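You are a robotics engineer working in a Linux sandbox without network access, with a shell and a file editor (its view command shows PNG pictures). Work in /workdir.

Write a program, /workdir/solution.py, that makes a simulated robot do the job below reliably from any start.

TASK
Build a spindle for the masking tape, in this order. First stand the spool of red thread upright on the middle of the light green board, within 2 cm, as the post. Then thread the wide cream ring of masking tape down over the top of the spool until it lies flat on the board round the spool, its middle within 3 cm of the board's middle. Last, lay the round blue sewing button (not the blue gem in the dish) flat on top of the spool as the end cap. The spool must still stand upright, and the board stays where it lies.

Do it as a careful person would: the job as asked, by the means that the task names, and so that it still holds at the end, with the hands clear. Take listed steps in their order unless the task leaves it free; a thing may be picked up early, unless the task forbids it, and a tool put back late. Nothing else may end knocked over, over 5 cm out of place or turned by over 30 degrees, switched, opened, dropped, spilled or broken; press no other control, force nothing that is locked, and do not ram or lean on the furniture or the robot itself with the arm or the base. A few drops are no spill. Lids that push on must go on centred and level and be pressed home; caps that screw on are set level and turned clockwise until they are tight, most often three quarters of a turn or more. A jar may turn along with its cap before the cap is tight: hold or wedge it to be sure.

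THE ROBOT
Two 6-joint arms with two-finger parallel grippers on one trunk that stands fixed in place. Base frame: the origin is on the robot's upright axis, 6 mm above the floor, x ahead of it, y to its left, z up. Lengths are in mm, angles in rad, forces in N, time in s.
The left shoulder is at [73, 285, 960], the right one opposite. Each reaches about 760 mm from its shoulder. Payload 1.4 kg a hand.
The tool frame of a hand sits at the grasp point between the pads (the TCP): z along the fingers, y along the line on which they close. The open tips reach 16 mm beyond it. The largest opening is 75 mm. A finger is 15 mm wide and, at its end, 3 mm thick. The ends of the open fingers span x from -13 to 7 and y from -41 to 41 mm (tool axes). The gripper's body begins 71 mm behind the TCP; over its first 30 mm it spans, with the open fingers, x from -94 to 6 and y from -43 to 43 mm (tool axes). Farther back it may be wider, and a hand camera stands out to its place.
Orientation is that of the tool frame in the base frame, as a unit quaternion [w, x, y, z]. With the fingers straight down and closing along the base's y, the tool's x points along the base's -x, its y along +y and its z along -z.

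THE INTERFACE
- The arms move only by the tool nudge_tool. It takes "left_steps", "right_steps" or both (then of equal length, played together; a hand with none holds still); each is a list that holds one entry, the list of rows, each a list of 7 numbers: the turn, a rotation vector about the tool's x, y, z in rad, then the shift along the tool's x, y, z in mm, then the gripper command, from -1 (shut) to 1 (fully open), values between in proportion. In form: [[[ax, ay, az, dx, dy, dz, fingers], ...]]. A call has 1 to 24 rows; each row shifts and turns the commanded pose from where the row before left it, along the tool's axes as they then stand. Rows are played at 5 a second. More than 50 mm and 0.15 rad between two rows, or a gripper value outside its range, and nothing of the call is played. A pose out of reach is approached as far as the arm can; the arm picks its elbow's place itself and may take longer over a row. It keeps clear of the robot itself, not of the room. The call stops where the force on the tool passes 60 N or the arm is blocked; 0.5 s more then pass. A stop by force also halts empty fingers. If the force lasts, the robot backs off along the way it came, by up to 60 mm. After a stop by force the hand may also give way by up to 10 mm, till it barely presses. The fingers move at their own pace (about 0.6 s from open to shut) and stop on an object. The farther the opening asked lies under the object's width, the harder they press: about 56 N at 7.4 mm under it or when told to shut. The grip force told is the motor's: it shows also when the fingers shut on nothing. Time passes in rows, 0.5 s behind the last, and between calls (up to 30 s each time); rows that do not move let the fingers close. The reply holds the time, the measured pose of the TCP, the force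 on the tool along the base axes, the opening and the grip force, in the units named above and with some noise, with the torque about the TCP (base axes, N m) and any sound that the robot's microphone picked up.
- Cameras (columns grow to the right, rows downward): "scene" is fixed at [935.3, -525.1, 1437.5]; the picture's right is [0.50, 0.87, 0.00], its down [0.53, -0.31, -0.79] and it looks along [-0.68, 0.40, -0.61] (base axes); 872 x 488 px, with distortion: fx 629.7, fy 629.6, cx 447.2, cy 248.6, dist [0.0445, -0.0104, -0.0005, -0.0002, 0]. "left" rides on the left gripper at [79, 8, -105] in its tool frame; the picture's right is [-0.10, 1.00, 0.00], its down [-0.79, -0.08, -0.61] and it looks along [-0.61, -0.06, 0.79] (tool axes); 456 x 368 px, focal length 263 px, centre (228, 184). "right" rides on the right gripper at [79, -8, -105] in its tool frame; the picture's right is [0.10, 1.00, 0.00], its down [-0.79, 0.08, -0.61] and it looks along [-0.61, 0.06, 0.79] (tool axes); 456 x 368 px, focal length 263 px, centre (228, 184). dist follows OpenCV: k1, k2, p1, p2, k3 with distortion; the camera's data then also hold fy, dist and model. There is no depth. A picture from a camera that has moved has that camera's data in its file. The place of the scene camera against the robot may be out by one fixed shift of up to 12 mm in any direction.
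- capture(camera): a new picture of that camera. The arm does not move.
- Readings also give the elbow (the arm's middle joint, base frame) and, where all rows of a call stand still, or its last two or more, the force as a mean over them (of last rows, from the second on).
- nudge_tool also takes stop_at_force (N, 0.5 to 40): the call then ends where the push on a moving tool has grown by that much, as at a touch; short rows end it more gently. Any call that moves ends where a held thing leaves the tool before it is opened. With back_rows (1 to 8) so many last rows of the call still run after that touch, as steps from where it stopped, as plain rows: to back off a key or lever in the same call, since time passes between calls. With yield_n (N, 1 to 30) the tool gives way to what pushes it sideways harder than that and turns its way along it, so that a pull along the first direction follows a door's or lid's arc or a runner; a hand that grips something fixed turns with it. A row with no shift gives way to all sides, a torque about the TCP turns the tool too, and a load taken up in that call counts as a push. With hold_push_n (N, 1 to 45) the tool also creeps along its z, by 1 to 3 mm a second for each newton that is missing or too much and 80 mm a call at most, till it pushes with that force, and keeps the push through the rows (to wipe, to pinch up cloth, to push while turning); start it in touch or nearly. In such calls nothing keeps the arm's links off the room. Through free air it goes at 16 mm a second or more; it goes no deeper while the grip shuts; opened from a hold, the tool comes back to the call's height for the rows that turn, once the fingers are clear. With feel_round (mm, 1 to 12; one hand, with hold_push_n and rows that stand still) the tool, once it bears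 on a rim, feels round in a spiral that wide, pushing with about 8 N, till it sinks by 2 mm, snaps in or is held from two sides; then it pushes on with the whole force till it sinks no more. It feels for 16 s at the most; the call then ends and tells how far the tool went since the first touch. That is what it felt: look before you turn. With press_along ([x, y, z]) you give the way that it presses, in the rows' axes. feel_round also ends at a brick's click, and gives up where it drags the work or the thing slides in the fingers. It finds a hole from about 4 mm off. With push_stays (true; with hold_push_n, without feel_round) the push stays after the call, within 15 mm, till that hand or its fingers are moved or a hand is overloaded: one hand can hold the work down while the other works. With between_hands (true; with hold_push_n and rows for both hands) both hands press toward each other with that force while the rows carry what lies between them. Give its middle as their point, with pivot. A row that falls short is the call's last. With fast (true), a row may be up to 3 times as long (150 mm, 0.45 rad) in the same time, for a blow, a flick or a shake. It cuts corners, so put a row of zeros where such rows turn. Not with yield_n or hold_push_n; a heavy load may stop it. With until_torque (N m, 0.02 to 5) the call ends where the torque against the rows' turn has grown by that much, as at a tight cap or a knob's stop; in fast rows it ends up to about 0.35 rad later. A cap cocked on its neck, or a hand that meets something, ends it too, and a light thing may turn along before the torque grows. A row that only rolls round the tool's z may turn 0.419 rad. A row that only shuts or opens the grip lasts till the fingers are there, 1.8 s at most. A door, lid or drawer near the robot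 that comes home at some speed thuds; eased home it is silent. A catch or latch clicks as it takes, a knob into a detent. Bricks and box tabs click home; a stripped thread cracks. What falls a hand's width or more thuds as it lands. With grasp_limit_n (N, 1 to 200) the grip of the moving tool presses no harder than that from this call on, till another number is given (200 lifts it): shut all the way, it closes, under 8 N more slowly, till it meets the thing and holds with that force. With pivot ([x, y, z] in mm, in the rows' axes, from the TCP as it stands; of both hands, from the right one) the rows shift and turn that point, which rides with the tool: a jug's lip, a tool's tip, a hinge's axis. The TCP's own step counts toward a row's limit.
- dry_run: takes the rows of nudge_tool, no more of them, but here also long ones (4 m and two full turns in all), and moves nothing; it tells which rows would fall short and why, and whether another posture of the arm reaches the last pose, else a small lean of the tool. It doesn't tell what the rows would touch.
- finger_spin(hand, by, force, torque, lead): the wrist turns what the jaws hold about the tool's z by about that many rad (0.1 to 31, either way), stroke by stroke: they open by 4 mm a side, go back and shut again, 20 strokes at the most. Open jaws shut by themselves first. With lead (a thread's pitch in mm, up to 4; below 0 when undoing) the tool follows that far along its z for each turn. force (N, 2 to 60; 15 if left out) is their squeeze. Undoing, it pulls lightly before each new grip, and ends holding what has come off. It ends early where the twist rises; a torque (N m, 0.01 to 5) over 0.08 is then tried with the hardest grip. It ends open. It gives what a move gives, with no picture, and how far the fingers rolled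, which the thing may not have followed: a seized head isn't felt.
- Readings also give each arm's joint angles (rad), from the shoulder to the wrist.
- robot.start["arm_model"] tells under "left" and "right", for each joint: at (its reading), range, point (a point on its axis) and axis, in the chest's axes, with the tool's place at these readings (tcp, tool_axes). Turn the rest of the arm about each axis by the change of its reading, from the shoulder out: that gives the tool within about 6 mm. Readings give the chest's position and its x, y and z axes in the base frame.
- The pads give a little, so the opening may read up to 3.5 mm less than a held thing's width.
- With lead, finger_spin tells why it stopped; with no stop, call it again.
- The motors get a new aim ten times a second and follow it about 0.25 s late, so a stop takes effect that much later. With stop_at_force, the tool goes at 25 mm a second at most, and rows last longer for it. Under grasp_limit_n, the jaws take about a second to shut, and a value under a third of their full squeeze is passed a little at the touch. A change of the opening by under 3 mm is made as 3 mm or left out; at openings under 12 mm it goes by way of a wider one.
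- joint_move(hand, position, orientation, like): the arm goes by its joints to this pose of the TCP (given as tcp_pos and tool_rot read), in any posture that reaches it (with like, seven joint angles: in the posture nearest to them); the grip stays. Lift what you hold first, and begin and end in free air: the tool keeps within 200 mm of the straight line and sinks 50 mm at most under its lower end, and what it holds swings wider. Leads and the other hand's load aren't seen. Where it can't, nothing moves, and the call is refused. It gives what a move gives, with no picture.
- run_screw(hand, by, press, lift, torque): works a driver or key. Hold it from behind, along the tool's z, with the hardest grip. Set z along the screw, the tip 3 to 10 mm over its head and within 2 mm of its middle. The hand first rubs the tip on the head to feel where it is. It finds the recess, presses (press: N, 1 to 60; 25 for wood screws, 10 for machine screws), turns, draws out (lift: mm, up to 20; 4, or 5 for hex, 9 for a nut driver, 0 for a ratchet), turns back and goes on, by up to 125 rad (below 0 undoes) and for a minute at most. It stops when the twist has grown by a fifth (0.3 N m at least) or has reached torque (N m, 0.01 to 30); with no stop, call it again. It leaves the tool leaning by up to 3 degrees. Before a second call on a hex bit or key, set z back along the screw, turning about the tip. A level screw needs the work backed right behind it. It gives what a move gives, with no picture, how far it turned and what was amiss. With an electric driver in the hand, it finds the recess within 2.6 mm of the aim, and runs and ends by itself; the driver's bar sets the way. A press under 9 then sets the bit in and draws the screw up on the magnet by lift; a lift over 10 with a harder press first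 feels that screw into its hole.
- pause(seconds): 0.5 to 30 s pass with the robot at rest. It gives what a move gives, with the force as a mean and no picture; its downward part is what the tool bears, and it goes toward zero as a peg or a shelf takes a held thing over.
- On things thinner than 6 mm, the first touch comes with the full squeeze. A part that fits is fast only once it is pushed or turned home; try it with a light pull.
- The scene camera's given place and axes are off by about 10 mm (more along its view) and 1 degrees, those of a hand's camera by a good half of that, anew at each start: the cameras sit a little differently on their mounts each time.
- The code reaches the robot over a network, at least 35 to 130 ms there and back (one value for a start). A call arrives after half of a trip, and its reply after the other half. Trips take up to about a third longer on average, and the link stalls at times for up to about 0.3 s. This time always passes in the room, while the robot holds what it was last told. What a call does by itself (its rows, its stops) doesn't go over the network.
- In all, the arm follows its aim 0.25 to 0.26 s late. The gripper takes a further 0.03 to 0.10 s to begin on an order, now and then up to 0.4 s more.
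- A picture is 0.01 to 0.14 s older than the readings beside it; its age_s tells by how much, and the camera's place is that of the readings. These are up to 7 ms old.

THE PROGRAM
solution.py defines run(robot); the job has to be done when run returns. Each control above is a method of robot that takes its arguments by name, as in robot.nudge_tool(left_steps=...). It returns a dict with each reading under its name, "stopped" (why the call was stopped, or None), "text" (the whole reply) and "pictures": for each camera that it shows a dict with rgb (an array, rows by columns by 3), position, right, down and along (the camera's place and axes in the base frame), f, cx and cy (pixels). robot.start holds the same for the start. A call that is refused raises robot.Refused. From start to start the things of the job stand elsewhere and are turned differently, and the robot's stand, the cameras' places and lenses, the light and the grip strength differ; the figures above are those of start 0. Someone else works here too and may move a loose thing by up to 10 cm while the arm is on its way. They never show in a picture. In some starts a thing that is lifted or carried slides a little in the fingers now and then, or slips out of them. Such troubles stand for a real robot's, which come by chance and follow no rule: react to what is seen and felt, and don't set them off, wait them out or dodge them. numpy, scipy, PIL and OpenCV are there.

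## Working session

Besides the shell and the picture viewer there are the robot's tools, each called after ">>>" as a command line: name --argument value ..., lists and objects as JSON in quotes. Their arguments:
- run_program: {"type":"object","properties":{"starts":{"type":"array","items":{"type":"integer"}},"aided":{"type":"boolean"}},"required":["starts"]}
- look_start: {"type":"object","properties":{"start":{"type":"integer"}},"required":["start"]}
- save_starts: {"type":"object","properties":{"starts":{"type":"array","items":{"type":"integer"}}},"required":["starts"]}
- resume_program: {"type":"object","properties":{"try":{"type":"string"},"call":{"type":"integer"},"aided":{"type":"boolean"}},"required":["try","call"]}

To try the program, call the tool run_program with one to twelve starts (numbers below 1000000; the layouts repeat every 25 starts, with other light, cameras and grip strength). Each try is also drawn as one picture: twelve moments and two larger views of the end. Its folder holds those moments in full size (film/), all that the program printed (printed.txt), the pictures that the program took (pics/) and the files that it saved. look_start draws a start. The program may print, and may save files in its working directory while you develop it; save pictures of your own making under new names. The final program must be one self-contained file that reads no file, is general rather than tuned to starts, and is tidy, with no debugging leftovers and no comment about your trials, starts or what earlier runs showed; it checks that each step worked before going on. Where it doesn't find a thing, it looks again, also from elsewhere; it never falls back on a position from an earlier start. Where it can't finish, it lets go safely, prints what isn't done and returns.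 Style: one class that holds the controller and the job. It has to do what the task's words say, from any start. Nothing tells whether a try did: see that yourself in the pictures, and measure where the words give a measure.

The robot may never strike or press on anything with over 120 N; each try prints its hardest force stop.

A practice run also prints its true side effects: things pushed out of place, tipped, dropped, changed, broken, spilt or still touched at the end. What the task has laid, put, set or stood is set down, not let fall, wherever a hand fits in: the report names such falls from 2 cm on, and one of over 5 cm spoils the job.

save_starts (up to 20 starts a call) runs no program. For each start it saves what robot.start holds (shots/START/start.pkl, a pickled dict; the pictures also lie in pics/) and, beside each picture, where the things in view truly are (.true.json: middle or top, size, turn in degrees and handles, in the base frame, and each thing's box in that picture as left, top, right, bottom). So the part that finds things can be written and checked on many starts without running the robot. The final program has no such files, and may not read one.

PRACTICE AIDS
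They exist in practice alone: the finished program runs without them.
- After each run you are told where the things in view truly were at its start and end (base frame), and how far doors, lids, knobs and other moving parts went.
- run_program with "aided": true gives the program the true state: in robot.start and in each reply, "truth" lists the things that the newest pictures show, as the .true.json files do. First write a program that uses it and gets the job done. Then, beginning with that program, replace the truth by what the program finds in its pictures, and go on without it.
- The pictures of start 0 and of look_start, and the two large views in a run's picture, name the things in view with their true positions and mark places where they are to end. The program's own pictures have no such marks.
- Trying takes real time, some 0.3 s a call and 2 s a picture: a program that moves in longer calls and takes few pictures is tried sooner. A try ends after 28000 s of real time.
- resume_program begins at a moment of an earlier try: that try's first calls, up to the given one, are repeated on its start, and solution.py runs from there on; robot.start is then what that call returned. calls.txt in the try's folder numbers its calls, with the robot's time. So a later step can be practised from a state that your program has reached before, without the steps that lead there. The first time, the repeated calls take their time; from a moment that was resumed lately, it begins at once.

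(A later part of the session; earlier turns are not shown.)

```bash
cd /workdir; ls -la . dev runs; cat dev/part_head.py
```

```text
.:
total 36
drwxr-xr-x  7 agent agent 4096 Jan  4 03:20 .
drwxr-xr-x 22 root  root  4096 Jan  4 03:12 ..
drwxr-xr-x  2 agent agent 4096 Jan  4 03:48 dev
drwxr-xr-x  2 agent agent 4096 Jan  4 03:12 pics
drwxr-xr-x  8 agent agent 4096 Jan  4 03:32 runs
drwxr-xr-x 17 agent agent 4096 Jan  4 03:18 shots
-rw-r--r--  1 agent agent 3475 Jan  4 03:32 solution.py
drwxr-xr-x  3 agent agent 4096 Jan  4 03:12 start0
-rw-r--r--  1 agent agent  594 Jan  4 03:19 summ.py

dev:
total 96
drwxr-xr-x 2 agent agent  4096 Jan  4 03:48 .
drwxr-xr-x 7 agent agent  4096 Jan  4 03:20 ..
-rw-r--r-- 1 agent agent   956 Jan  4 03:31 an1.py
-rw-r--r-- 1 agent agent   454 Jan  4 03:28 an2.py
-rw-r--r-- 1 agent agent   528 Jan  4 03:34 an3.py
-rw-r--r-- 1 agent agent  1101 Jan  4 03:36 an4.py
-rw-r--r-- 1 agent agent   748 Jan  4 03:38 an5.py
-rw-r--r-- 1 agent agent  1403 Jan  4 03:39 an6.py
-rw-r--r-- 1 agent agent   570 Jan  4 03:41 an7.py
-rw-r--r-- 1 agent agent  2350 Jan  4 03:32 base.py
-rw-r--r-- 1 agent agent  1092 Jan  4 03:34 kin.py
-rw-r--r-- 1 agent agent   546 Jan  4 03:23 mont.py
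-rw-r--r-- 1 agent agent  5536 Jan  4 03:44 part_head.py
-rw-r--r-- 1 agent agent 11556 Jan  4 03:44 part_vision.py
-rw-r--r-- 1 agent agent   627 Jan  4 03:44 t1.py
-rw-r--r-- 1 agent agent  1268 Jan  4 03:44 t2.py
-rw-r--r-- 1 agent agent  1725 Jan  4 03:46 t3.py
-rw-r--r-- 1 agent agent  1516 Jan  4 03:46 t4.py
-rw-r--r-- 1 agent agent  2171 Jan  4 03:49 t5.py
-rw-r--r-- 1 agent agent  1078 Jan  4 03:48 t6.py
-rw-r--r-- 1 agent agent  2534 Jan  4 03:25 vis.py

runs:
total 32
drwxr-xr-x 8 agent agent 4096 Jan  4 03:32 .
drwxr-xr-x 7 agent agent 4096 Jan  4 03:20 ..
drwxr-xr-x 4 agent agent 4096 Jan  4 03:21 002_start0
drwxr-xr-x 4 agent agent 4096 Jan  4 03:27 003_start1
drwxr-xr-x 4 agent agent 4096 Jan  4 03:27 003_start4
drwxr-xr-x 4 agent agent 4096 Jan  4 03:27 003_start6
drwxr-xr-x 4 agent agent 4096 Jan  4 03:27 003_start9
drwxr-xr-x 4 agent agent 4096 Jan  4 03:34 004_start0
"""Builds a spindle on the green board: thread spool, masking tape ring, button.

Lengths are in mm and angles in rad. The pose of a thing is that of the middle of its underside.
"""
from types import SimpleNamespace

import cv2
import numpy as np
from scipy import ndimage
from scipy.optimize import least_squares

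UP = np.array([0.0, 0.0, 1.0])
LEVEL = np.eye(3)
FINGERS_DOWN = np.diag([-1.0, 1.0, -1.0])
JOINTS = [0, 1, 3, 4, 5, 6]                 # the readings that belong to real joints
FULL_OPENING = 75.0
TIP = np.array([6.0, 0.0, 16.0])            # the fingertips' corner on the camera's side, tool frame

HEIGHT = {"board": 4.0, "spool": 43.0, "tape": 25.0, "button": 3.5}
RADIUS = {"spool": 14.0, "tape": 56.0, "button": 10.75}
BOARD_HALF = np.array([150.0, 85.0])
THREAD_RADIUS, FLANGE = 13.0, 3.0
CORE_RADIUS, HOLE_RADIUS = 41.0, 38.0


def turn(vector):
    """The rotation matrix of a rotation vector."""
    return cv2.Rodrigues(np.asarray(vector, float))[0]


def turn_vector(matrix):
    """The rotation vector of a rotation matrix."""
    skew = (matrix - matrix.T)[[2, 0, 1], [1, 2, 0]] / 2
    sine = np.linalg.norm(skew)
    return skew * np.arctan2(sine, (np.trace(matrix) - 1) / 2) / max(sine, 1e-12)


def turn_onto(a, b):
    """The smallest rotation that takes the unit vector a to the unit vector b."""
    axis = np.cross(a, b)
    sine = np.linalg.norm(axis)
    return turn(axis * np.arctan2(sine, a @ b) / max(sine, 1e-12))


def circles(radius, *heights):
    """Points on level circles round the z axis."""
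    angle = np.linspace(0, 2 * np.pi, 72, endpoint=False)
    return np.vstack([np.c_[radius * np.cos(angle), radius * np.sin(angle), np.full(72, h)] for h in heights])


def ramp(value, low, high):
    """0 at low, 1 at high, straight in between."""
    return np.clip((value - low) / (high - low), 0, 1)


def apart(a, b):
    """The level distance between two points."""
    return float(np.hypot(a[0] - b[0], a[1] - b[1]))


class Spindle:
    """The controller of both arms and the job that they do."""

    def __init__(self, robot):
        self.robot = robot
        self.reading = robot.start
        self.arms = [self.make_arm(name) for name in ("right", "left")]
        self.white = {}                     # camera -> colour of the grey table
        self.scene_fix = (LEVEL, np.zeros(3))
        self.table = None                   # height of the table top
        self.things = {}                    # kind -> latest sighting

    # ------------------------------------------------------------------ arm model

    def make_arm(self, name):
        start = self.robot.start
        model, picture = start["arm_model"][name], start["pictures"][name]
        origin, chest = np.array(start["chest position"]), np.array(start["chest axes"])
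        axes = np.array(model["axis"])[JOINTS] @ chest
        limits = np.array(model["range"])[JOINTS].T
        arm = SimpleNamespace(
            name=name, zero=np.array(model["at"])[JOINTS], axes=axes / np.linalg.norm(axes, axis=1)[:, None],
            points=origin + np.array(model["point"])[JOINTS] @ chest,
            tcp=origin + np.array(model["tcp"]) @ chest, frame=self.square(np.array(model["tool_axes"]) @ chest),
            low=limits[0] + 0.04, high=limits[1] - 0.04,
            errors=np.zeros(18), calibrated=False, opening=FULL_OPENING, held=None)
        arm.low[2] = 0.33                   # the elbow never goes straight
        arm.command = self.joints(arm)
        arm.lens = arm.frame.T @ (np.array(picture["position"]) - start[name + "_tcp_pos"])
        arm.sight = arm.frame.T @ self.square([picture[k] for k in ("right", "down", "along")])
        return arm

    @staticmethod
    def square(axes):
        """The rotation matrix nearest to the one with these columns."""
        u, _, v = np.linalg.svd(np.array(axes, float).T)
        return u @ v

    def joints(self, arm):
        return np.array(self.reading[arm.name + "_joint angles"], float)[JOINTS]

    @staticmethod
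    def forward(arm, q):
        """Tool position, tool axes and Jacobian of the nominal arm."""
        rot, shift, axes, points = np.eye(3), np.zeros(3), [], []
        for axis, point, angle in zip(arm.axes, arm.points, q - arm.zero):
            axes.append(rot @ axis)
            points.append(rot @ point + shift)
            rot = rot @ turn(axis * angle)
            shift = points[-1] - rot @ point
        tcp = rot @ arm.tcp + shift
        return tcp, rot @ arm.frame, np.c_[np.cross(axes, tcp - np.array(points)), axes].T

    def actual(self, arm, q, errors=None):
        """As forward, for the real arm: with its joint offsets, its sag and the shift of its base."""
        errors = arm.errors if errors is None else errors
        sag = self.forward(arm, q)[2][2] / 500 * np.r_[0, errors[6:9], 0, 0]
        tcp, rot, jacobian = self.forward(arm, q + errors[:6] - sag)
        return tcp + errors[9:12], rot, jacobian

    def state(self, arm):
        """The joint readings, and the fine part of the position reading that their rounding loses."""
        q = self.joints(arm)
        return q, np.array(self.reading[arm.name + "_tcp_pos"]) - self.forward(arm, q)[0]

    def tool(self, arm):
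        q, rest = self.state(arm)
        tcp, rot, _ = self.actual(arm, q)
        return tcp + rest, rot

    def lens_pose(self, arm, state, errors):
        tcp, rot, _ = self.actual(arm, state[0], errors)
        return tcp + state[1] + rot @ (arm.lens + errors[12:15]), rot @ turn(errors[15:18]) @ arm.sight
```

```bash
cd /workdir; cat dev/part_vision.py; cat dev/t1.py; cat dev/base.py
```

```text
    # ------------------------------------------------------------------ pictures

    def look(self, arm=None, picture=None):
        """A view from an arm's camera, or from the scene camera."""
        camera = arm.name if arm else "scene"
        picture = picture or self.robot.capture(camera=camera)["pictures"][camera]
        rgb = np.asarray(picture["rgb"], np.float32)
        focal, centre = picture["f"], np.array([picture["cx"], picture["cy"]]) - 0.5
        if "dist" in picture:
            given, wanted = (np.array([[focal, 0, centre[0]], [0, fy, centre[1]], [0, 0, 1]])
                             for fy in (picture["fy"], focal))
            rgb = cv2.undistort(rgb, given, np.array(picture["dist"], float), None, wanted)
        view = SimpleNamespace(arm=arm, focal=focal, centre=centre, rgb=cv2.GaussianBlur(rgb, (0, 0), 0.6))
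        if arm:
            view.state = self.state(arm)
            view.eye, view.rot = self.lens_pose(arm, view.state, arm.errors)
        else:
            rot, shift = self.scene_fix
            view.eye = rot @ picture["position"] + shift
            view.rot = rot @ self.square([picture[k] for k in ("right", "down", "along")])
        smooth = cv2.GaussianBlur(rgb, (0, 0), 0.9) + 4
        view.grey = self.commonest_grey(smooth)
        white = self.white.get(camera, view.grey)
        view.like = self.colour_classes(smooth * (white.mean() / white))
        return view

    @staticmethod
    def tints(rgb):
        """How warm and how green colours are, whatever their brightness."""
        red, green, blue = np.moveaxis(np.log(rgb), -1, 0)
        return red - blue, green - (red + blue) / 2

    def commonest_grey(self, rgb):
        pixels = rgb[::3, ::3].reshape(-1, 3)
        warm, green = self.tints(pixels)
        weight = pixels.mean(1) ** 2 * (pixels.max(1) < 254)
        count, edges, _ = np.histogram2d(warm, green, 60, [[-0.3, 0.3]] * 2, weights=weight)
        i, j = np.unravel_index(ndimage.gaussian_filter(count, 1.2).argmax(), count.shape)
        weight *= (abs(warm - edges[i] - 0.005) < 0.035) & (abs(green - edges[j] - 0.005) < 0.025)
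        return (weight @ pixels + 1) / (weight.sum() + 1)

    def colour_classes(self, rgb):
        """For each kind of thing, and for the black robot, how well each pixel's colour suits it (0 to 1)."""
        red, green, blue = np.moveaxis(rgb, -1, 0)
        warm, greenness = self.tints(rgb)
        top = rgb.max(2)
        light = top / np.percentile(top[::4, ::4], 88)
        colourful = top - rgb.min(2)
        return {
            "board": ramp(greenness, 0.12, 0.24) * ramp(abs(warm), 0.55, 0.35) * ramp(light, 0.25, 0.4),
            "spool": ramp(np.log(red / np.maximum(green, blue)), 0.45, 0.85) * ramp(red - green, 15, 35),
            "button": ramp(-warm, 0.12, 0.3) * ramp(np.log(blue / green), 0.08, 0.2) * ramp(blue - red, 14, 34),
            "tape": (ramp(warm, 0.06, 0.13) * ramp(warm, 0.52, 0.36) * ramp(abs(greenness - 0.05), 0.16, 0.1)
                     * ramp(light, 0.25, 0.38)),
            "robot": ramp(light, 0.45, 0.3) * ramp(colourful, 30, 18)}

    @staticmethod
    def project(view, points):
        local = (points - view.eye) @ view.rot
        return view.focal * local[..., :2] / np.maximum(local[..., 2:], 1.0) + view.centre

    @staticmethod
    def cast(view, pixels, height):
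        """Where the rays through pixels meet a level plane."""
        flat = (np.asarray(pixels, float) - view.centre) / view.focal
        rays = np.concatenate([flat, np.ones_like(flat[..., :1])], -1) @ view.rot.T
        return view.eye + rays * (height - view.eye[2]) / np.minimum(rays[..., 2:], -1e-3)

    @staticmethod
    def sample(image, pixels):
        pixels = pixels.astype(np.float32)
        return cv2.remap(image, pixels[..., 0], pixels[..., 1], cv2.INTER_LINEAR, borderMode=cv2.BORDER_REPLICATE)

    @staticmethod
    def in_frame(view, pixels, margin=4):
        return np.all((pixels > margin) & (pixels < np.array(view.rgb.shape[1::-1]) - 1 - margin), -1)

    # ------------------------------------------------------------------ outlines

    @staticmethod
    def shape(kind, eye):
        """Points whose hull is a thing's coloured part, and points whose hull is cut out of it.

        All in the thing's frame, as seen from eye.
        """
        height = HEIGHT[kind]
        if kind == "board":
            return np.c_[BOARD_HALF * [[1, 1], [-1, 1], [-1, -1], [1, -1]], np.full(4, height)], None
        if kind == "button":
            return circles(RADIUS[kind], 0.4, height - 0.4), None
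        if kind == "tape":
            return circles(RADIUS[kind], 0, height), circles(CORE_RADIUS, height)
        thread = circles(THREAD_RADIUS, FLANGE, height - FLANGE)
        if FLANGE < eye[2] < height - FLANGE:
            return thread, None
        return thread, circles(RADIUS[kind], *((0, FLANGE) if eye[2] < FLANGE else (height - FLANGE, height)))

    def rim(self, view, points, position, rot):
        """Evenly spread points along the hull of points in the picture, their normals, and the hull."""
        pixels = self.project(view, position + points @ rot.T)
        order = cv2.convexHull(pixels.astype(np.float32), returnPoints=False).ravel()
        ring = np.r_[order, order[0]]
        edges = np.diff(pixels[ring], axis=0)
        lengths = np.linalg.norm(edges, axis=1) + 1e-9
        ends = np.cumsum(lengths)
        count = int(np.clip(ends[-1] / 1.5, 24, 240))
        spots = (np.arange(count) + 0.5) * ends[-1] / count
        k = np.searchsorted(ends, spots)
        share = ((ends[k] - spots) / lengths[k])[:, None]
        normals = np.c_[edges[k, 1], -edges[k, 0]] / lengths[k, None]
        return share * points[ring[k]] + (1 - share) * points[ring[k + 1]], normals, pixels[order].astype(np.float32)

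    def outline(self, view, kind, position, rot):
        """Points on the outline of a thing's coloured part (its own frame) and their outward pixel normals."""
        solid, cut = self.shape(kind, rot.T @ (view.eye - position))
        points, normals, hull = self.rim(view, solid, position, rot)
        if cut is None:
            return points, normals
        cut_points, cut_normals, cut_hull = self.rim(view, cut, position, rot)

        def depth_in(polygon, some):
            return np.array([cv2.pointPolygonTest(polygon, (float(u), float(v)), True)
                             for u, v in self.project(view, position + some @ rot.T)])

        outer, inner = depth_in(cut_hull, points) < -1, depth_in(hull, cut_points) > 1
        return np.r_[points[outer], cut_points[inner]], np.r_[normals[outer], -cut_normals[inner]]

    def edges(self, view, kind, pixels, normals, span):
        """Along each normal: the distance to the edge of the thing's colour, and whether there is one."""
        def profile(image, start, steps):
            return self.sample(image, pixels[:, None] + (start[:, None] + steps)[..., None] * normals[:, None])

        steps = np.arange(-span - 3, span + 3.1, 0.5)
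        like = profile(view.like[kind], np.zeros(len(pixels)), steps)
        drop = ndimage.correlate1d(like, np.r_[np.ones(5), np.zeros(3), -np.ones(5)] / 5, mode="nearest")[:, 6:-6]
        best = np.argmax(drop * (1 - 0.35 * abs(steps[6:-6]) / span), 1)
        distance, found = steps[6:-6][best], drop[np.arange(len(best)), best] > 0.35
        for _ in range(2):
            colours = profile(view.rgb, distance, np.arange(-2.5, 2.6, 0.5))
            contrast = colours[:, :2].mean(1) - colours[:, -2:].mean(1)
            inside = np.einsum("nkc,nc->nk", colours - colours[:, -2:].mean(1)[:, None], contrast)
            inside = np.clip(inside / (np.sum(contrast ** 2, 1)[:, None] + 1), 0, 1)
            distance = distance + 0.5 * inside.sum(1) - 2.75
        found &= profile(view.like["robot"], distance, np.array([3.0, 4.5, 6.0])).min(1) < 0.5
        return distance, found & self.in_frame(view, pixels + distance[:, None] * normals)

    def fit(self, view, kind, position, rot, spread, span=8, axes=LEVEL):
        """Fits a thing's outline to a view.

        spread says how far the thing may be shifted along axes and turned about them from the given pose.
        The result's score is the share of its unhidden outline that lies on edges of the right colour.
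        """
        prior = np.diag(1 / np.maximum(spread, 1e-6) ** 2)
        change, information = np.zeros(6), prior

        def pose():
            return position + axes @ change[:3], turn(axes @ change[3:]) @ rot

        for reach in (span, span, span / 2, span / 4, 2, 2, 2):
            reach = max(2, round(reach))
            points, normals = self.outline(view, kind, *pose())
            if len(points) < 8:
                return None
            pixels = self.project(view, pose()[0] + points @ pose()[1].T)
            distance, found = self.edges(view, kind, pixels, normals, reach)
            if found.sum() < 8:
                return None
            targets = (pixels + distance[:, None] * normals)[found]
            for _ in range(3):
                levers = points[found] @ pose()[1].T
                local = (pose()[0] + levers - view.eye) @ view.rot
                miss = np.sum((targets - self.project(view, pose()[0] + levers)) * normals[found], 1)
                slope = np.c_[normals[found], -np.sum(normals[found] * local[:, :2], 1) / local[:, 2]]
                slope = (slope * view.focal / local[:, 2:]) @ view.rot.T
                jacobian = np.c_[slope @ axes, np.cross(levers, slope) @ axes]
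                weight = 200 / max(len(miss), 40) / (1 + (4 * miss / reach) ** 2)
                information = prior + jacobian.T @ (weight[:, None] * jacobian)
                change = change + np.linalg.solve(information, jacobian.T @ (weight * miss) - prior @ change)
        hidden = self.sample(view.like["robot"], pixels[:, None] + np.c_[[-3.0, 3.0]] * normals[:, None]).max(1) > 0.5
        hits = found & (abs(distance) < 1.2)
        shown = hits | (self.in_frame(view, pixels) & ~hidden)
        return SimpleNamespace(position=pose()[0], rot=pose()[1], information=information,
                               score=hits.sum() / max(shown.sum(), 1), share=hits.mean())

    def fingertips(self, view):
        """The pixels of the two open fingertips and their places in the tool frame, or None."""
        arm = view.arm
        width = self.reading[arm.name + "_grip_width"]
        tips = TIP + np.outer([-1, 1], [0, width / 2 + 1.5, 0])
        tcp, rot = self.tool(arm)
        grey = view.rgb.max(2)
        pixels = []
        for tip in tips:
            guess, behind = self.project(view, tcp + np.array([tip, tip + [-4, 0, -12]]) @ rot.T)
            ahead = (guess - behind) / np.linalg.norm(guess - behind)
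            across, along = np.meshgrid(np.arange(-36, 36, 0.25), np.arange(-45, 36, 0.25))
            grid = guess + along[..., None] * ahead + across[..., None] * [-ahead[1], ahead[0]]
            patch = self.sample(grey, grid)
            finger, ground = np.percentile(patch[:20], 10), np.median(patch[-120:])
            labels = ndimage.label(patch < (finger + ground) / 2)[0]
            body = labels == np.bincount(labels[0], weights=labels[0] > 0).argmax()
            end = along[body].max()
            cap = body & (along > end - 2.5)
            if ground < 2 * finger or end > 33 or np.ptp(across[cap]) > 12:
                return None
            pixels.append(grid[cap].mean(0) + (end - along[cap].mean()) * ahead)
        return np.array(pixels), tips

import sys,pickle,json,types; sys.path.insert(0,'dev')
exec(open('dev/part_head.py').read()+open('dev/part_vision.py').read())
np.set_printoptions(suppress=True,precision=2,linewidth=220)
def mk(st): return Spindle(types.SimpleNamespace(start=st))
def draw(S,view,kind,f,im=None,sc=2,col=(255,0,255)):
    if im is None: im=cv2.resize(view.rgb.clip(0,255).astype(np.uint8),None,fx=sc,fy=sc,interpolation=cv2.INTER_CUBIC)
    pts,n=S.outline(view,kind,f.position,f.rot); px=(S.project(view,f.position+pts@f.rot.T)+.5)*sc
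    for u,v in px.astype(int):
        if 0<=u<im.shape[1] and 0<=v<im.shape[0]: im[v,u]=col
    return im
import numpy as np, pickle, time
from scipy.spatial.transform import Rotation as Rot
VERB=False
DOWN=np.diag([-1.,1.,-1.])
def qR(q): return Rot.from_quat([q[1],q[2],q[3],q[0]]).as_matrix()
def ori(yaw=0,pitch=0,roll=0):
    return Rot.from_euler('z',yaw,degrees=True).as_matrix()@Rot.from_euler('y',-pitch,degrees=True).as_matrix()@Rot.from_euler('x',roll,degrees=True).as_matrix()@DOWN
class B:
    def __init__(s,robot):
        s.r=robot; s.last=robot.start; s.log=[('start',None,robot.start)]
        s.cmd={h:[np.array(robot.start[h+'_tcp_pos'],float),qR(robot.start[h+'_tool_rot'])] for h in('left','right')}
        s.g={'left':1.,'right':1.}
    def pose(s,h): return np.array(s.last[h+'_tcp_pos'],float),qR(s.last[h+'_tool_rot'])
    def go(s,h,p,R=None,g=None,step=30,hold=1,**kw):
        p0,R0=s.cmd[h]; p=np.array(p,float); R=R0 if R is None else R
        if g is not None: s.g[h]=g
        rv=Rot.from_matrix(R0.T@R).as_rotvec()
        n=int(max(1,np.ceil(np.linalg.norm(p-p0)/step),np.ceil(np.linalg.norm(rv)/0.12)))
        rows=[];Rc=R0
        for i in range(n):
            rows.append([*(rv/n),*(Rc.T@(p-p0)/n),s.g[h]]); Rc=Rc@Rot.from_rotvec(rv/n).as_matrix()
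        rows+=[[0,0,0,0,0,0,s.g[h]]]*hold
        rows=[[float(v) for v in r] for r in rows]
        for i in range(0,len(rows),24):
            s.last=s.r.nudge_tool(**{h+'_steps':[rows[i:i+24]]},**kw)
        s.cmd[h]=[p,R]
        s.log.append(('go',(h,p,R),s.last))
        pm,Rm=s.pose(h)
        if VERB: print(h,'cmd',p.round(1),'err',(pm-p).round(1),np.degrees(Rot.from_matrix(Rm@R.T).as_rotvec()).round(1),'F',s.last[h+'_force'],'w',s.last[h+'_grip_width'],s.last['stopped'],list(s.last.get('pictures',{})),s.last['t'])
        return s.last
    def cap(s,c,tag=''):
        r=s.r.capture(camera=c); s.log.append(('cap',(c,tag),r)); return r
    def save(s): pickle.dump(s.log,open('log.pkl','wb'))
AX={'left':np.array([60,300.]),'right':np.array([60,-300.])}
def head(h,p): d=np.array(p[:2])-AX[h]; return np.degrees(np.arctan2(d[1],d[0]))
def jm(s,h,p,R):
    q=Rot.from_matrix(R).as_quat()
    s.last=s.r.joint_move(hand=h,position=[float(v) for v in p],orientation=[float(v) for v in(q[3],*q[:3])])
    s.cmd[h]=[np.array(p,float),R]; s.log.append(('go',(h,np.array(p,float),R),s.last))
    print('JM',h,p,(s.pose(h)[0]-p).round(1),s.last['t'])
B.jm=jm
```

```bash
cd /workdir; cat dev/t2.py; cat dev/t5.py; cat dev/mont.py; cat summ.py; cat solution.py | tail -60
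```

```text
exec(open('dev/t1.py').read())
import time
data=[]
for d in ['runs/002_start0','runs/003_start1','runs/003_start4','runs/003_start6','runs/003_start9']:
    L=pickle.load(open(d+'/log.pkl','rb')); st=L[0][2]; S=mk(st); T={t['name']:t for t in st['truth']}; b=T['small green backdrop board']
    bp=np.array(b['centre'])-[0,0,2]; bR=turn([0,0,np.radians(b['yaw'])])
    for arm in S.arms:
        obs=[];tips=[];views=[]
        for k,a,r in L:
            if k=='go': S.reading=r
            if k=='cap' and a[0]==arm.name:
                v=S.look(arm,r['pictures'][arm.name]); S.white.setdefault(arm.name,v.grey)
                f=S.fit(v,'board',bp,bR,np.array([40,40,40,.1,.1,.1]),span=40)
                t=S.fingertips(v)
                if t: tips.append(t[0])
                views.append((v.state,r['pictures'][arm.name],S.reading))
                if f and f.score>.8 and f.share>.3:
                    obs.append((v.state,v.rot.T@(f.position-v.eye),v.rot.T@f.rot,f.information))
        tips=np.array(tips); print(d,arm.name,len(obs),len(tips),len(views),np.median(tips,0).ravel(),(np.percentile(tips,85,0)-np.percentile(tips,15,0)).ravel(),v.focal)
        data.append((d,arm.name,obs,np.median(tips,0),views))
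pickle.dump(data,open('/tmp/cal.pkl','wb'))
exec(open('dev/t1.py').read())
data=pickle.load(open('/tmp/cal.pkl','rb'))
import copy
for mode in sys.argv[1:]:
  print(mode); tot=0
  on=lambda m,v:(v if m in mode else 1e-7)
  SP=np.r_[[.15]*6,[on('sag',.03)]*3,[.5]*3,[5]*3,[.008]*3,.005,[on('tool',.04)]*3,[on('tool',3)]*3,[on('back',.005)]*6,[on('gain',.05)]*6]
  for d,name,obs,tips,views in data:
    st=pickle.load(open(d+'/log.pkl','rb'))[0][2]; S=mk(st); arm=[a for a in S.arms if a.name==name][0]
    if d[-1]=='6': obs=obs[:11]
    b={t['name']:t for t in st['truth']}['small green backdrop board']
    bp=np.array(b['centre'])-[0,0,2]; bR=turn([0,0,np.radians(b['yaw'])])
    T3=TIP+np.outer([-1,1],[0,39,0])
    prev=arm.zero; sg=np.zeros(6); SG={}
    for state,_,_ in views:
        sg=np.clip(sg+(state[0]-prev)/.01,-1,1); prev=state[0]; SG[tuple(state[0])]=sg
    def raw(e):
        out=[]
        for state,p,R,info in obs:
            q=state[0]; q=q+e[25:31]*SG[tuple(q)]+e[31:37]*(q-obs[0][0][0])
            tcp,rot,_=S.actual(arm,q,e); tcp=tcp+state[1]+rot@e[22:25]; rot=rot@turn(e[19:22])
            eye=tcp+rot@(arm.lens+e[12:15]); rot=rot@turn(e[15:18])@arm.sight
            out.append(np.r_[eye+rot@p-bp,turn_vector(rot@R@(turn([0,0,e[18]])@bR).T)])
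        return np.array(out)
    W=[np.linalg.cholesky(np.linalg.inv(np.linalg.inv(o[3])+np.diag(np.r_[[.3]*3,[.001]*3]**2))).T for o in obs]
    act=SP>1e-6
    def full(x): e=np.zeros(len(SP)); e[act]=x*SP[act]; return e
    def res(x):
        e=full(x)
        loc=(T3-arm.lens-e[12:15])@(turn(e[15:18])@arm.sight); px=262.7*loc[:,:2]/loc[:,2:]+[227.5,183.5]
        return np.r_[np.concatenate([w@r for w,r in zip(W,raw(e))]),(px-tips).ravel()/.2,x]
    r=least_squares(res,np.zeros(act.sum()),method='lm'); e=full(r.x); R=raw(e); tot+=r.cost
    print(' ',d[-1:],name[0],round(r.cost),'dq',np.degrees(e[:6]).round(1),*(('sag',np.degrees(e[6:9]).round(1)) if 'sag' in mode else()),np.degrees(e[25:31]).round(2) if 'back' in mode else'',(100*e[31:37]).round(1) if 'gain' in mode else'',*((np.degrees(e[19:22]).round(1),e[22:25].round(1)) if 'tool' in mode else ()),'res',np.percentile(abs(R[:,:3]),75,0).round(1))
  print(' total',tot)
import sys
from PIL import Image,ImageDraw
# usage: mont.py out cols scale files...
out,cols,sc=sys.argv[1],int(sys.argv[2]),float(sys.argv[3]); fs=sys.argv[4:]
ims=[Image.open(f).convert('RGB') for f in fs]
ims=[i.resize((int(i.width*sc),int(i.height*sc)),Image.BICUBIC) for i in ims]
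w=max(i.width for i in ims);h=max(i.height for i in ims)
W=Image.new('RGB',(w*cols,h*((len(ims)+cols-1)//cols)))
for k,(i,f) in enumerate(zip(ims,fs)):
    ImageDraw.Draw(i).text((3,3),f[-28:],fill=(255,255,0)); W.paste(i,(w*(k%cols),h*(k//cols)))
W.save(out)
import json,sys,pickle,glob
import numpy as np
from PIL import Image
for s in sorted(int(p.split('/')[1]) for p in glob.glob('shots/*')):
    d={}
    for c in ['scene','left','right']:
        for t in json.load(open(f'shots/{s}/pics/000_{c}.true.json'))['things']:
            d.setdefault(t['name'],(t,[]))[1].append(c[0])
    st=pickle.load(open(f'shots/{s}/start.pkl','rb'))
    print(s,st['left_tcp_pos'],st['right_tcp_pos'],st['pictures']['scene']['position'],st['chest position'])
    for n,(t,c) in d.items(): print('    ',n,t['centre'],t['size'],t['yaw'],t['tilt'],t['foot_top_z'],c)
def qR(q): return Rot.from_quat([q[1],q[2],q[3],q[0]]).as_matrix()
def ori(yaw=0,pitch=0,roll=0):
    return Rot.from_euler('z',yaw,degrees=True).as_matrix()@Rot.from_euler('y',-pitch,degrees=True).as_matrix()@Rot.from_euler('x',roll,degrees=True).as_matrix()@DOWN
class B:
    def __init__(s,robot):
        s.r=robot; s.last=robot.start; s.log=[('start',None,robot.start)]
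        s.cmd={h:[np.array(robot.start[h+'_tcp_pos'],float),qR(robot.start[h+'_tool_rot'])] for h in('left','right')}
        s.g={'left':1.,'right':1.}
    def pose(s,h): return np.array(s.last[h+'_tcp_pos'],float),qR(s.last[h+'_tool_rot'])
    def go(s,h,p,R=None,g=None,step=30,hold=1,**kw):
        p0,R0=s.cmd[h]; p=np.array(p,float); R=R0 if R is None else R
        if g is not None: s.g[h]=g
        rv=Rot.from_matrix(R0.T@R).as_rotvec()
        n=int(max(1,np.ceil(np.linalg.norm(p-p0)/step),np.ceil(np.linalg.norm(rv)/0.12)))
        rows=[];Rc=R0
        for i in range(n):
            rows.append([*(rv/n),*(Rc.T@(p-p0)/n),s.g[h]]); Rc=Rc@Rot.from_rotvec(rv/n).as_matrix()
        rows+=[[0,0,0,0,0,0,s.g[h]]]*hold
        rows=[[float(v) for v in r] for r in rows]
        for i in range(0,len(rows),24):
            s.last=s.r.nudge_tool(**{h+'_steps':[rows[i:i+24]]},**kw)
        s.cmd[h]=[p,R]
        s.log.append(('go',(h,p,R),s.last))
        pm,Rm=s.pose(h)
        if VERB: print(h,'cmd',p.round(1),'err',(pm-p).round(1),np.degrees(Rot.from_matrix(Rm@R.T).as_rotvec()).round(1),'F',s.last[h+'_force'],'w',s.last[h+'_grip_width'],s.last['stopped'],list(s.last.get('pictures',{})),s.last['t'])
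        return s.last
    def cap(s,c,tag=''):
        r=s.r.capture(camera=c); s.log.append(('cap',(c,tag),r)); return r
    def save(s): pickle.dump(s.log,open('log.pkl','wb'))
AX={'left':np.array([60,300.]),'right':np.array([60,-300.])}
def head(h,p): d=np.array(p[:2])-AX[h]; return np.degrees(np.arctan2(d[1],d[0]))
def jm(s,h,p,R):
    q=Rot.from_matrix(R).as_quat()
    s.last=s.r.joint_move(hand=h,position=[float(v) for v in p],orientation=[float(v) for v in(q[3],*q[:3])])
    s.cmd[h]=[np.array(p,float),R]; s.log.append(('go',(h,np.array(p,float),R),s.last))
    print('JM',h,p,(s.pose(h)[0]-p).round(1),s.last['t'])
B.jm=jm
def run(robot):
    b=B(robot)
    b.jm('left',[380,60,900],ori(0,0))
    b.jm('right',[370,-70,900],ori(90,42)); b.cap('right'); b.cap('scene')
    b.go('right',[400,-70,920],ori(90,42),0.0); b.cap('right')
    b.go('right',[340,-90,990],ori(90,50),1.0); b.cap('right')
    b.go('left',[380,60,900],ori(-90,0)); b.cap('right')
    b.go('left',[380,60,900],ori(-90,0),-1); b.cap('right'); b.cap('left')
    b.go('right',[370,-70,900],ori(90,42)); b.cap('right')
    b.jm('right',[250,-450,960],ori(-30,0))
    for p,th in(([400,250,860],3),([620,250,860],33)):
        p=np.array(p,float); R=ori(head('left',p),th)
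        b.jm('left',p+[0,0,30],R)
        b.jm('left',p+[0,0,20],R)
        b.go('left',p,R)
        for ax,st,n in((2,3,7),(0,1.5,6),(1,1.5,6)):
            for sg in(1,-1,1):
                for i in range(n):
                    p=p.copy(); p[ax]+=sg*st; b.go('left',p,R,hold=0)
        b.last=robot.pause(seconds=2); b.log.append(('go',('left',p,R),b.last))
    print(robot.dry_run(left_steps=[[[0,0,0,0,0,10,1]]])['text'])
    print(robot.dry_run(left_steps=[[[0,0,0,-300,0,10,1]]])['text'])
    b.save()
```

View /workdir/start0/pics/000_scene.png

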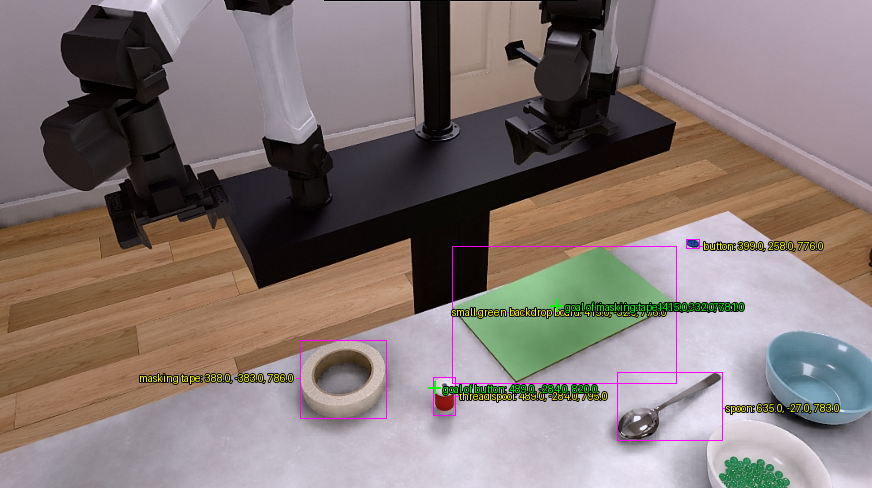

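```bash
cd /workdir; python summ.py | head -40; cat shots/0/pics/000_scene.true.json | head -60; ls runs/003_start4 runs/003_start4/pics
```

```text
0 [272.3, -0.9, 975.0] [201.3, -520.3, 972.8] [ 935.3 -525.1 1437.5] [0.1, -0.1, 960.1]
     thread spool [489.0, -284.0, 795.0] [28.0, 28.0, 43.0] -103.0 0 [774.0, 817.0] ['s', 'l', 'r']
     small green backdrop board [415.0, -32.0, 776.0] [300.0, 170.0, 4.0] 91.0 0 [774.0, 778.0] ['s', 'l', 'r']
     masking tape [388.0, -383.0, 786.0] [112.0, 112.0, 25.0] -162.0 0 [774.0, 799.0] ['s', 'l', 'r']
     button [399.0, 258.0, 776.0] [22.0, 21.0, 4.0] -50.0 0 [774.0, 778.0] ['s', 'l', 'r']
     spoon [635.0, -27.0, 783.0] [189.0, 39.0, 18.0] -86.0 0 [774.0, 792.0] ['s', 'l', 'r']
1 [272.7, 23.2, 977.1] [209.3, -514.0, 975.4] [ 857.   441.  1489.8] [0.0, 0.1, 960.0]
     thread spool [601.0, -379.0, 798.0] [28.0, 28.0, 43.0] -166.0 0 [777.0, 820.0] ['s', 'l', 'r']
     small green backdrop board [491.0, -23.0, 779.0] [300.0, 170.0, 4.0] -93.0 0 [777.0, 781.0] ['s', 'l', 'r']
     masking tape [435.0, -271.0, 789.0] [112.0, 112.0, 25.0] -38.0 0 [777.0, 802.0] ['s', 'l', 'r']
     button [531.0, 270.0, 778.0] [22.0, 21.0, 4.0] -13.0 0 [777.0, 780.0] ['s', 'l', 'r']
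2 [272.9, 24.9, 976.6] [338.8, -275.4, 996.3] [ 870.1  255.9 1580.3] [-0.1, 0.0, 960.0]
     thread spool [616.0, -294.0, 798.0] [28.0, 28.0, 43.0] -37.0 0 [777.0, 820.0] ['s', 'l', 'r']
     small green backdrop board [474.0, -9.0, 779.0] [300.0, 170.0, 4.0] 82.0 0 [777.0, 781.0] ['s', 'l', 'r']
     masking tape [445.0, -300.0, 789.0] [112.0, 112.0, 25.0] 155.0 0 [777.0, 802.0] ['s', 'l', 'r']
     button [445.0, 248.0, 778.0] [22.0, 21.0, 4.0] 151.0 0 [777.0, 780.0] ['s', 'l', 'r']
     spoon [618.0, -87.0, 785.0] [189.0, 39.0, 18.0] -87.0 0 [777.0, 794.0] ['s', 'l', 'r']
3 [316.5, 103.0, 982.4] [330.1, -215.0, 981.6] [1041.6 -681.1 1776.6] [-0.1, -0.0, 960.0]
     thread spool [669.0, -220.0, 804.0] [28.0, 28.0, 43.0] 30.0 0 [782.0, 825.0] ['s', 'l', 'r']
     small green backdrop board [582.0, 36.0, 784.0] [300.0, 170.0, 4.0] -121.0 0 [782.0, 786.0] ['s', 'l', 'r']
     masking tape [551.0, -293.0, 795.0] [112.0, 112.0, 25.0] 41.0 0 [782.0, 807.0] ['s', 'l', 'r']
     button [517.0, 297.0, 784.0] [22.0, 21.0, 4.0] 70.0 0 [782.0, 786.0] ['s', 'l', 'r']
4 [308.3, 124.1, 970.9] [315.9, -111.4, 970.6] [ 862.8 -341.8 1668.2] [0.2, 0.1, 960.0]
     thread spool [705.0, -81.0, 792.0] [28.0, 28.0, 43.0] 138.0 0 [771.0, 814.0] ['s', 'l', 'r']
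     small green backdrop board [450.0, 51.0, 773.0] [300.0, 170.0, 4.0] 125.0 0 [771.0, 775.0] ['s', 'l', 'r']
     masking tape [529.0, -316.0, 783.0] [112.0, 112.0, 25.0] 89.0 0 [771.0, 796.0] ['s', 'l', 'r']
     button [384.0, 384.0, 773.0] [22.0, 21.0, 4.0] 158.0 0 [771.0, 774.0] ['s', 'l', 'r']
     spoon [658.0, 70.0, 780.0] [189.0, 39.0, 18.0] -76.0 0 [771.0, 788.0] ['s', 'l', 'r']
     soaking bowl [705.0, 246.0, 800.0] [132.0, 129.0, 59.0] -84.0 0 [771.0, 830.0] ['s', 'l', 'r']
5 [272.3, 14.4, 978.8] [274.7, -281.2, 978.4] [ 978.  -421.2 1556. ] [0.1, 0.0, 960.0]
     thread spool [606.0, -303.0, 801.0] [28.0, 28.0, 43.0] 48.0 0 [780.0, 823.0] ['s', 'l', 'r']
     small green backdrop board [442.0, -9.0, 782.0] [300.0, 170.0, 4.0] 105.0 0 [780.0, 784.0] ['s', 'l', 'r']
     masking tape [442.0, -426.0, 792.0] [112.0, 112.0, 25.0] 150.0 0 [780.0, 805.0] ['s', 'l', 'r']
     button [337.0, 279.0, 782.0] [22.0, 21.0, 4.0] -80.0 0 [780.0, 783.0] ['s', 'l', 'r']
     spoon [662.0, -19.0, 789.0] [189.0, 39.0, 18.0] -80.0 0 [780.0, 798.0] ['s', 'l', 'r']
6 [261.1, 75.8, 982.3] [249.2, -480.2, 980.3] [ 650.5 -737.  1549.8] [0.1, 0.1, 959.9]
     thread spool [722.0, -231.0, 804.0] [28.0, 28.0, 43.0] 46.0 0 [783.0, 826.0] ['s', 'l', 'r']
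     small green backdrop board [597.0, 115.0, 785.0] [300.0, 170.0, 4.0] -105.0 0 [783.0, 787.0] ['s', 'l', 'r']
     masking tape [601.0, -281.0, 795.0] [112.0, 112.0, 25.0] -166.0 0 [783.0, 808.0] ['s', 'l', 'r']
     button [618.0, 353.0, 785.0] [22.0, 21.0, 4.0] -150.0 0 [783.0, 786.0] ['s', 'l', 'r']
{"time_s": 0.0, "things": [{"name": "thread spool", "centre": [489.0, -284.0, 795.0], "size": [28.0, 28.0, 43.0], "yaw": -103.0, "tilt": 0, "foot_top_z": [774.0, 817.0], "box": [433, 377, 455, 415]}, {"name": "small green backdrop board", "centre": [415.0, -32.0, 776.0], "size": [300.0, 170.0, 4.0], "yaw": 91.0, "tilt": 0, "foot_top_z": [774.0, 778.0], "box": [452, 246, 676, 383]}, {"name": "masking tape", "centre": [388.0, -383.0, 786.0], "size": [112.0, 112.0, 25.0], "yaw": -162.0, "tilt": 0, "foot_top_z": [774.0, 799.0], "box": [300, 340, 386, 418]}, {"name": "button", "centre": [399.0, 258.0, 776.0], "size": [22.0, 21.0, 4.0], "yaw": -50.0, "tilt": 0, "foot_top_z": [774.0, 778.0], "box": [686, 239, 699, 248]}, {"name": "spoon", "centre": [635.0, -27.0, 783.0], "size": [189.0, 39.0, 18.0], "yaw": -86.0, "tilt": 0, "foot_top_z": [774.0, 792.0], "handles": [[633.0, -1.0, 782.0]], "box": [617, 372, 722, 440]}]}runs/003_start4:
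calls.txt
film
film.png
log.pkl
pics
printed.txt
solution.py

runs/003_start4/pics:
000_left.json
000_left.png
000_right.json
000_right.png
000_scene.json
000_scene.png
003_left.json
003_left.png
006_left.json
006_left.png
008_left.json
008_left.png
010_left.json
010_left.png
012_left.json
012_left.png
015_left.json
015_left.png
017_left.json
017_left.png
019_left.json
019_left.png
021_left.json
021_left.png
024_left.json
024_left.png
026_left.json
026_left.png
028_left.json
028_left.png
031_left.json
031_left.png
033_left.json
033_left.png
035_left.json
035_left.png
037_left.json
037_left.png
039_left.json
039_left.png
043_right.json
043_right.png
045_right.json
045_right.png
048_right.json
048_right.png
050_right.json
050_right.png
052_right.json
052_right.png
054_right.json
054_right.png
057_right.json
057_right.png
059_right.json
059_right.png
061_right.json
061_right.png
063_right.json
063_right.png
066_right.json
066_right.png
068_right.json
068_right.png
071_right.json
071_right.png
073_right.json
073_right.png
075_right.json
075_right.png
077_right.json
077_right.png
079_right.json
079_right.png
082_right.json
082_right.png
084_right.json
084_right.png
086_right.json
086_right.png
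088_right.json
088_right.png
090_right.json
090_right.png
```

```bash
cd /workdir; python - <<'E'
import pickle,glob
for d in ['runs/002_start0','runs/003_start1','runs/003_start4']:
    L=pickle.load(open(d+'/log.pkl','rb'))
    print(d,[ (i,a) for i,(k,a,r) in enumerate(L) if k=='cap'])
E
python dev/mont.py /tmp/m.png 4 0.9 $(ls runs/003_start1/pics/*_right.png | tail -12) 
```

```text
runs/002_start0 [(2, ('left', '')), (4, ('left', '')), (6, ('left', '')), (8, ('left', '')), (10, ('left', '')), (12, ('left', '')), (14, ('left', '')), (16, ('left', '')), (18, ('left', '')), (20, ('left', '')), (22, ('left', '')), (24, ('left', '')), (26, ('left', '')), (28, ('left', '')), (30, ('left', '')), (32, ('left', '')), (34, ('left', '')), (36, ('left', '')), (38, ('left', '')), (41, ('right', '')), (43, ('right', '')), (45, ('right', '')), (47, ('right', '')), (49, ('right', '')), (51, ('right', '')), (53, ('right', '')), (55, ('right', '')), (57, ('right', '')), (59, ('right', '')), (61, ('right', '')), (63, ('right', '')), (65, ('right', '')), (67, ('right', '')), (69, ('right', '')), (71, ('right', '')), (73, ('right', '')), (75, ('right', ''))]
runs/003_start1 [(3, ('left', '')), (5, ('left', '')), (7, ('left', '')), (9, ('left', '')), (11, ('left', '')), (13, ('left', '')), (15, ('left', '')), (17, ('left', '')), (19, ('left', '')), (21, ('left', '')), (23, ('left', '')), (25, ('left', '')), (27, ('left', '')), (29, ('left', '')), (31, ('left', '')), (33, ('left', '')), (35, ('left', '')), (38, ('right', '')), (40, ('right', '')), (42, ('right', '')), (44, ('right', '')), (46, ('right', '')), (48, ('right', '')), (50, ('right', '')), (52, ('right', '')), (54, ('right', '')), (56, ('right', '')), (58, ('right', '')), (60, ('right', '')), (62, ('right', '')), (64, ('right',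 '')), (66, ('right', '')), (68, ('right', '')), (70, ('right', '')), (72, ('right', '')), (74, ('right', '')), (76, ('right', '')), (78, ('right', '')), (80, ('right', ''))]
runs/003_start4 [(3, ('left', '')), (5, ('left', '')), (7, ('left', '')), (9, ('left', '')), (11, ('left', '')), (13, ('left', '')), (15, ('left', '')), (17, ('left', '')), (19, ('left', '')), (21, ('left', '')), (23, ('left', '')), (25, ('left', '')), (27, ('left', '')), (29, ('left', '')), (31, ('left', '')), (33, ('left', '')), (35, ('left', '')), (38, ('right', '')), (40, ('right', '')), (42, ('right', '')), (44, ('right', '')), (46, ('right', '')), (48, ('right', '')), (50, ('right', '')), (52, ('right', '')), (54, ('right', '')), (56, ('right', '')), (58, ('right', '')), (60, ('right', '')), (62, ('right', '')), (64, ('right', '')), (66, ('right', '')), (68, ('right', '')), (70, ('right', '')), (72, ('right', '')), (74, ('right', '')), (76, ('right', '')), (78, ('right', '')), (80, ('right', ''))]
```

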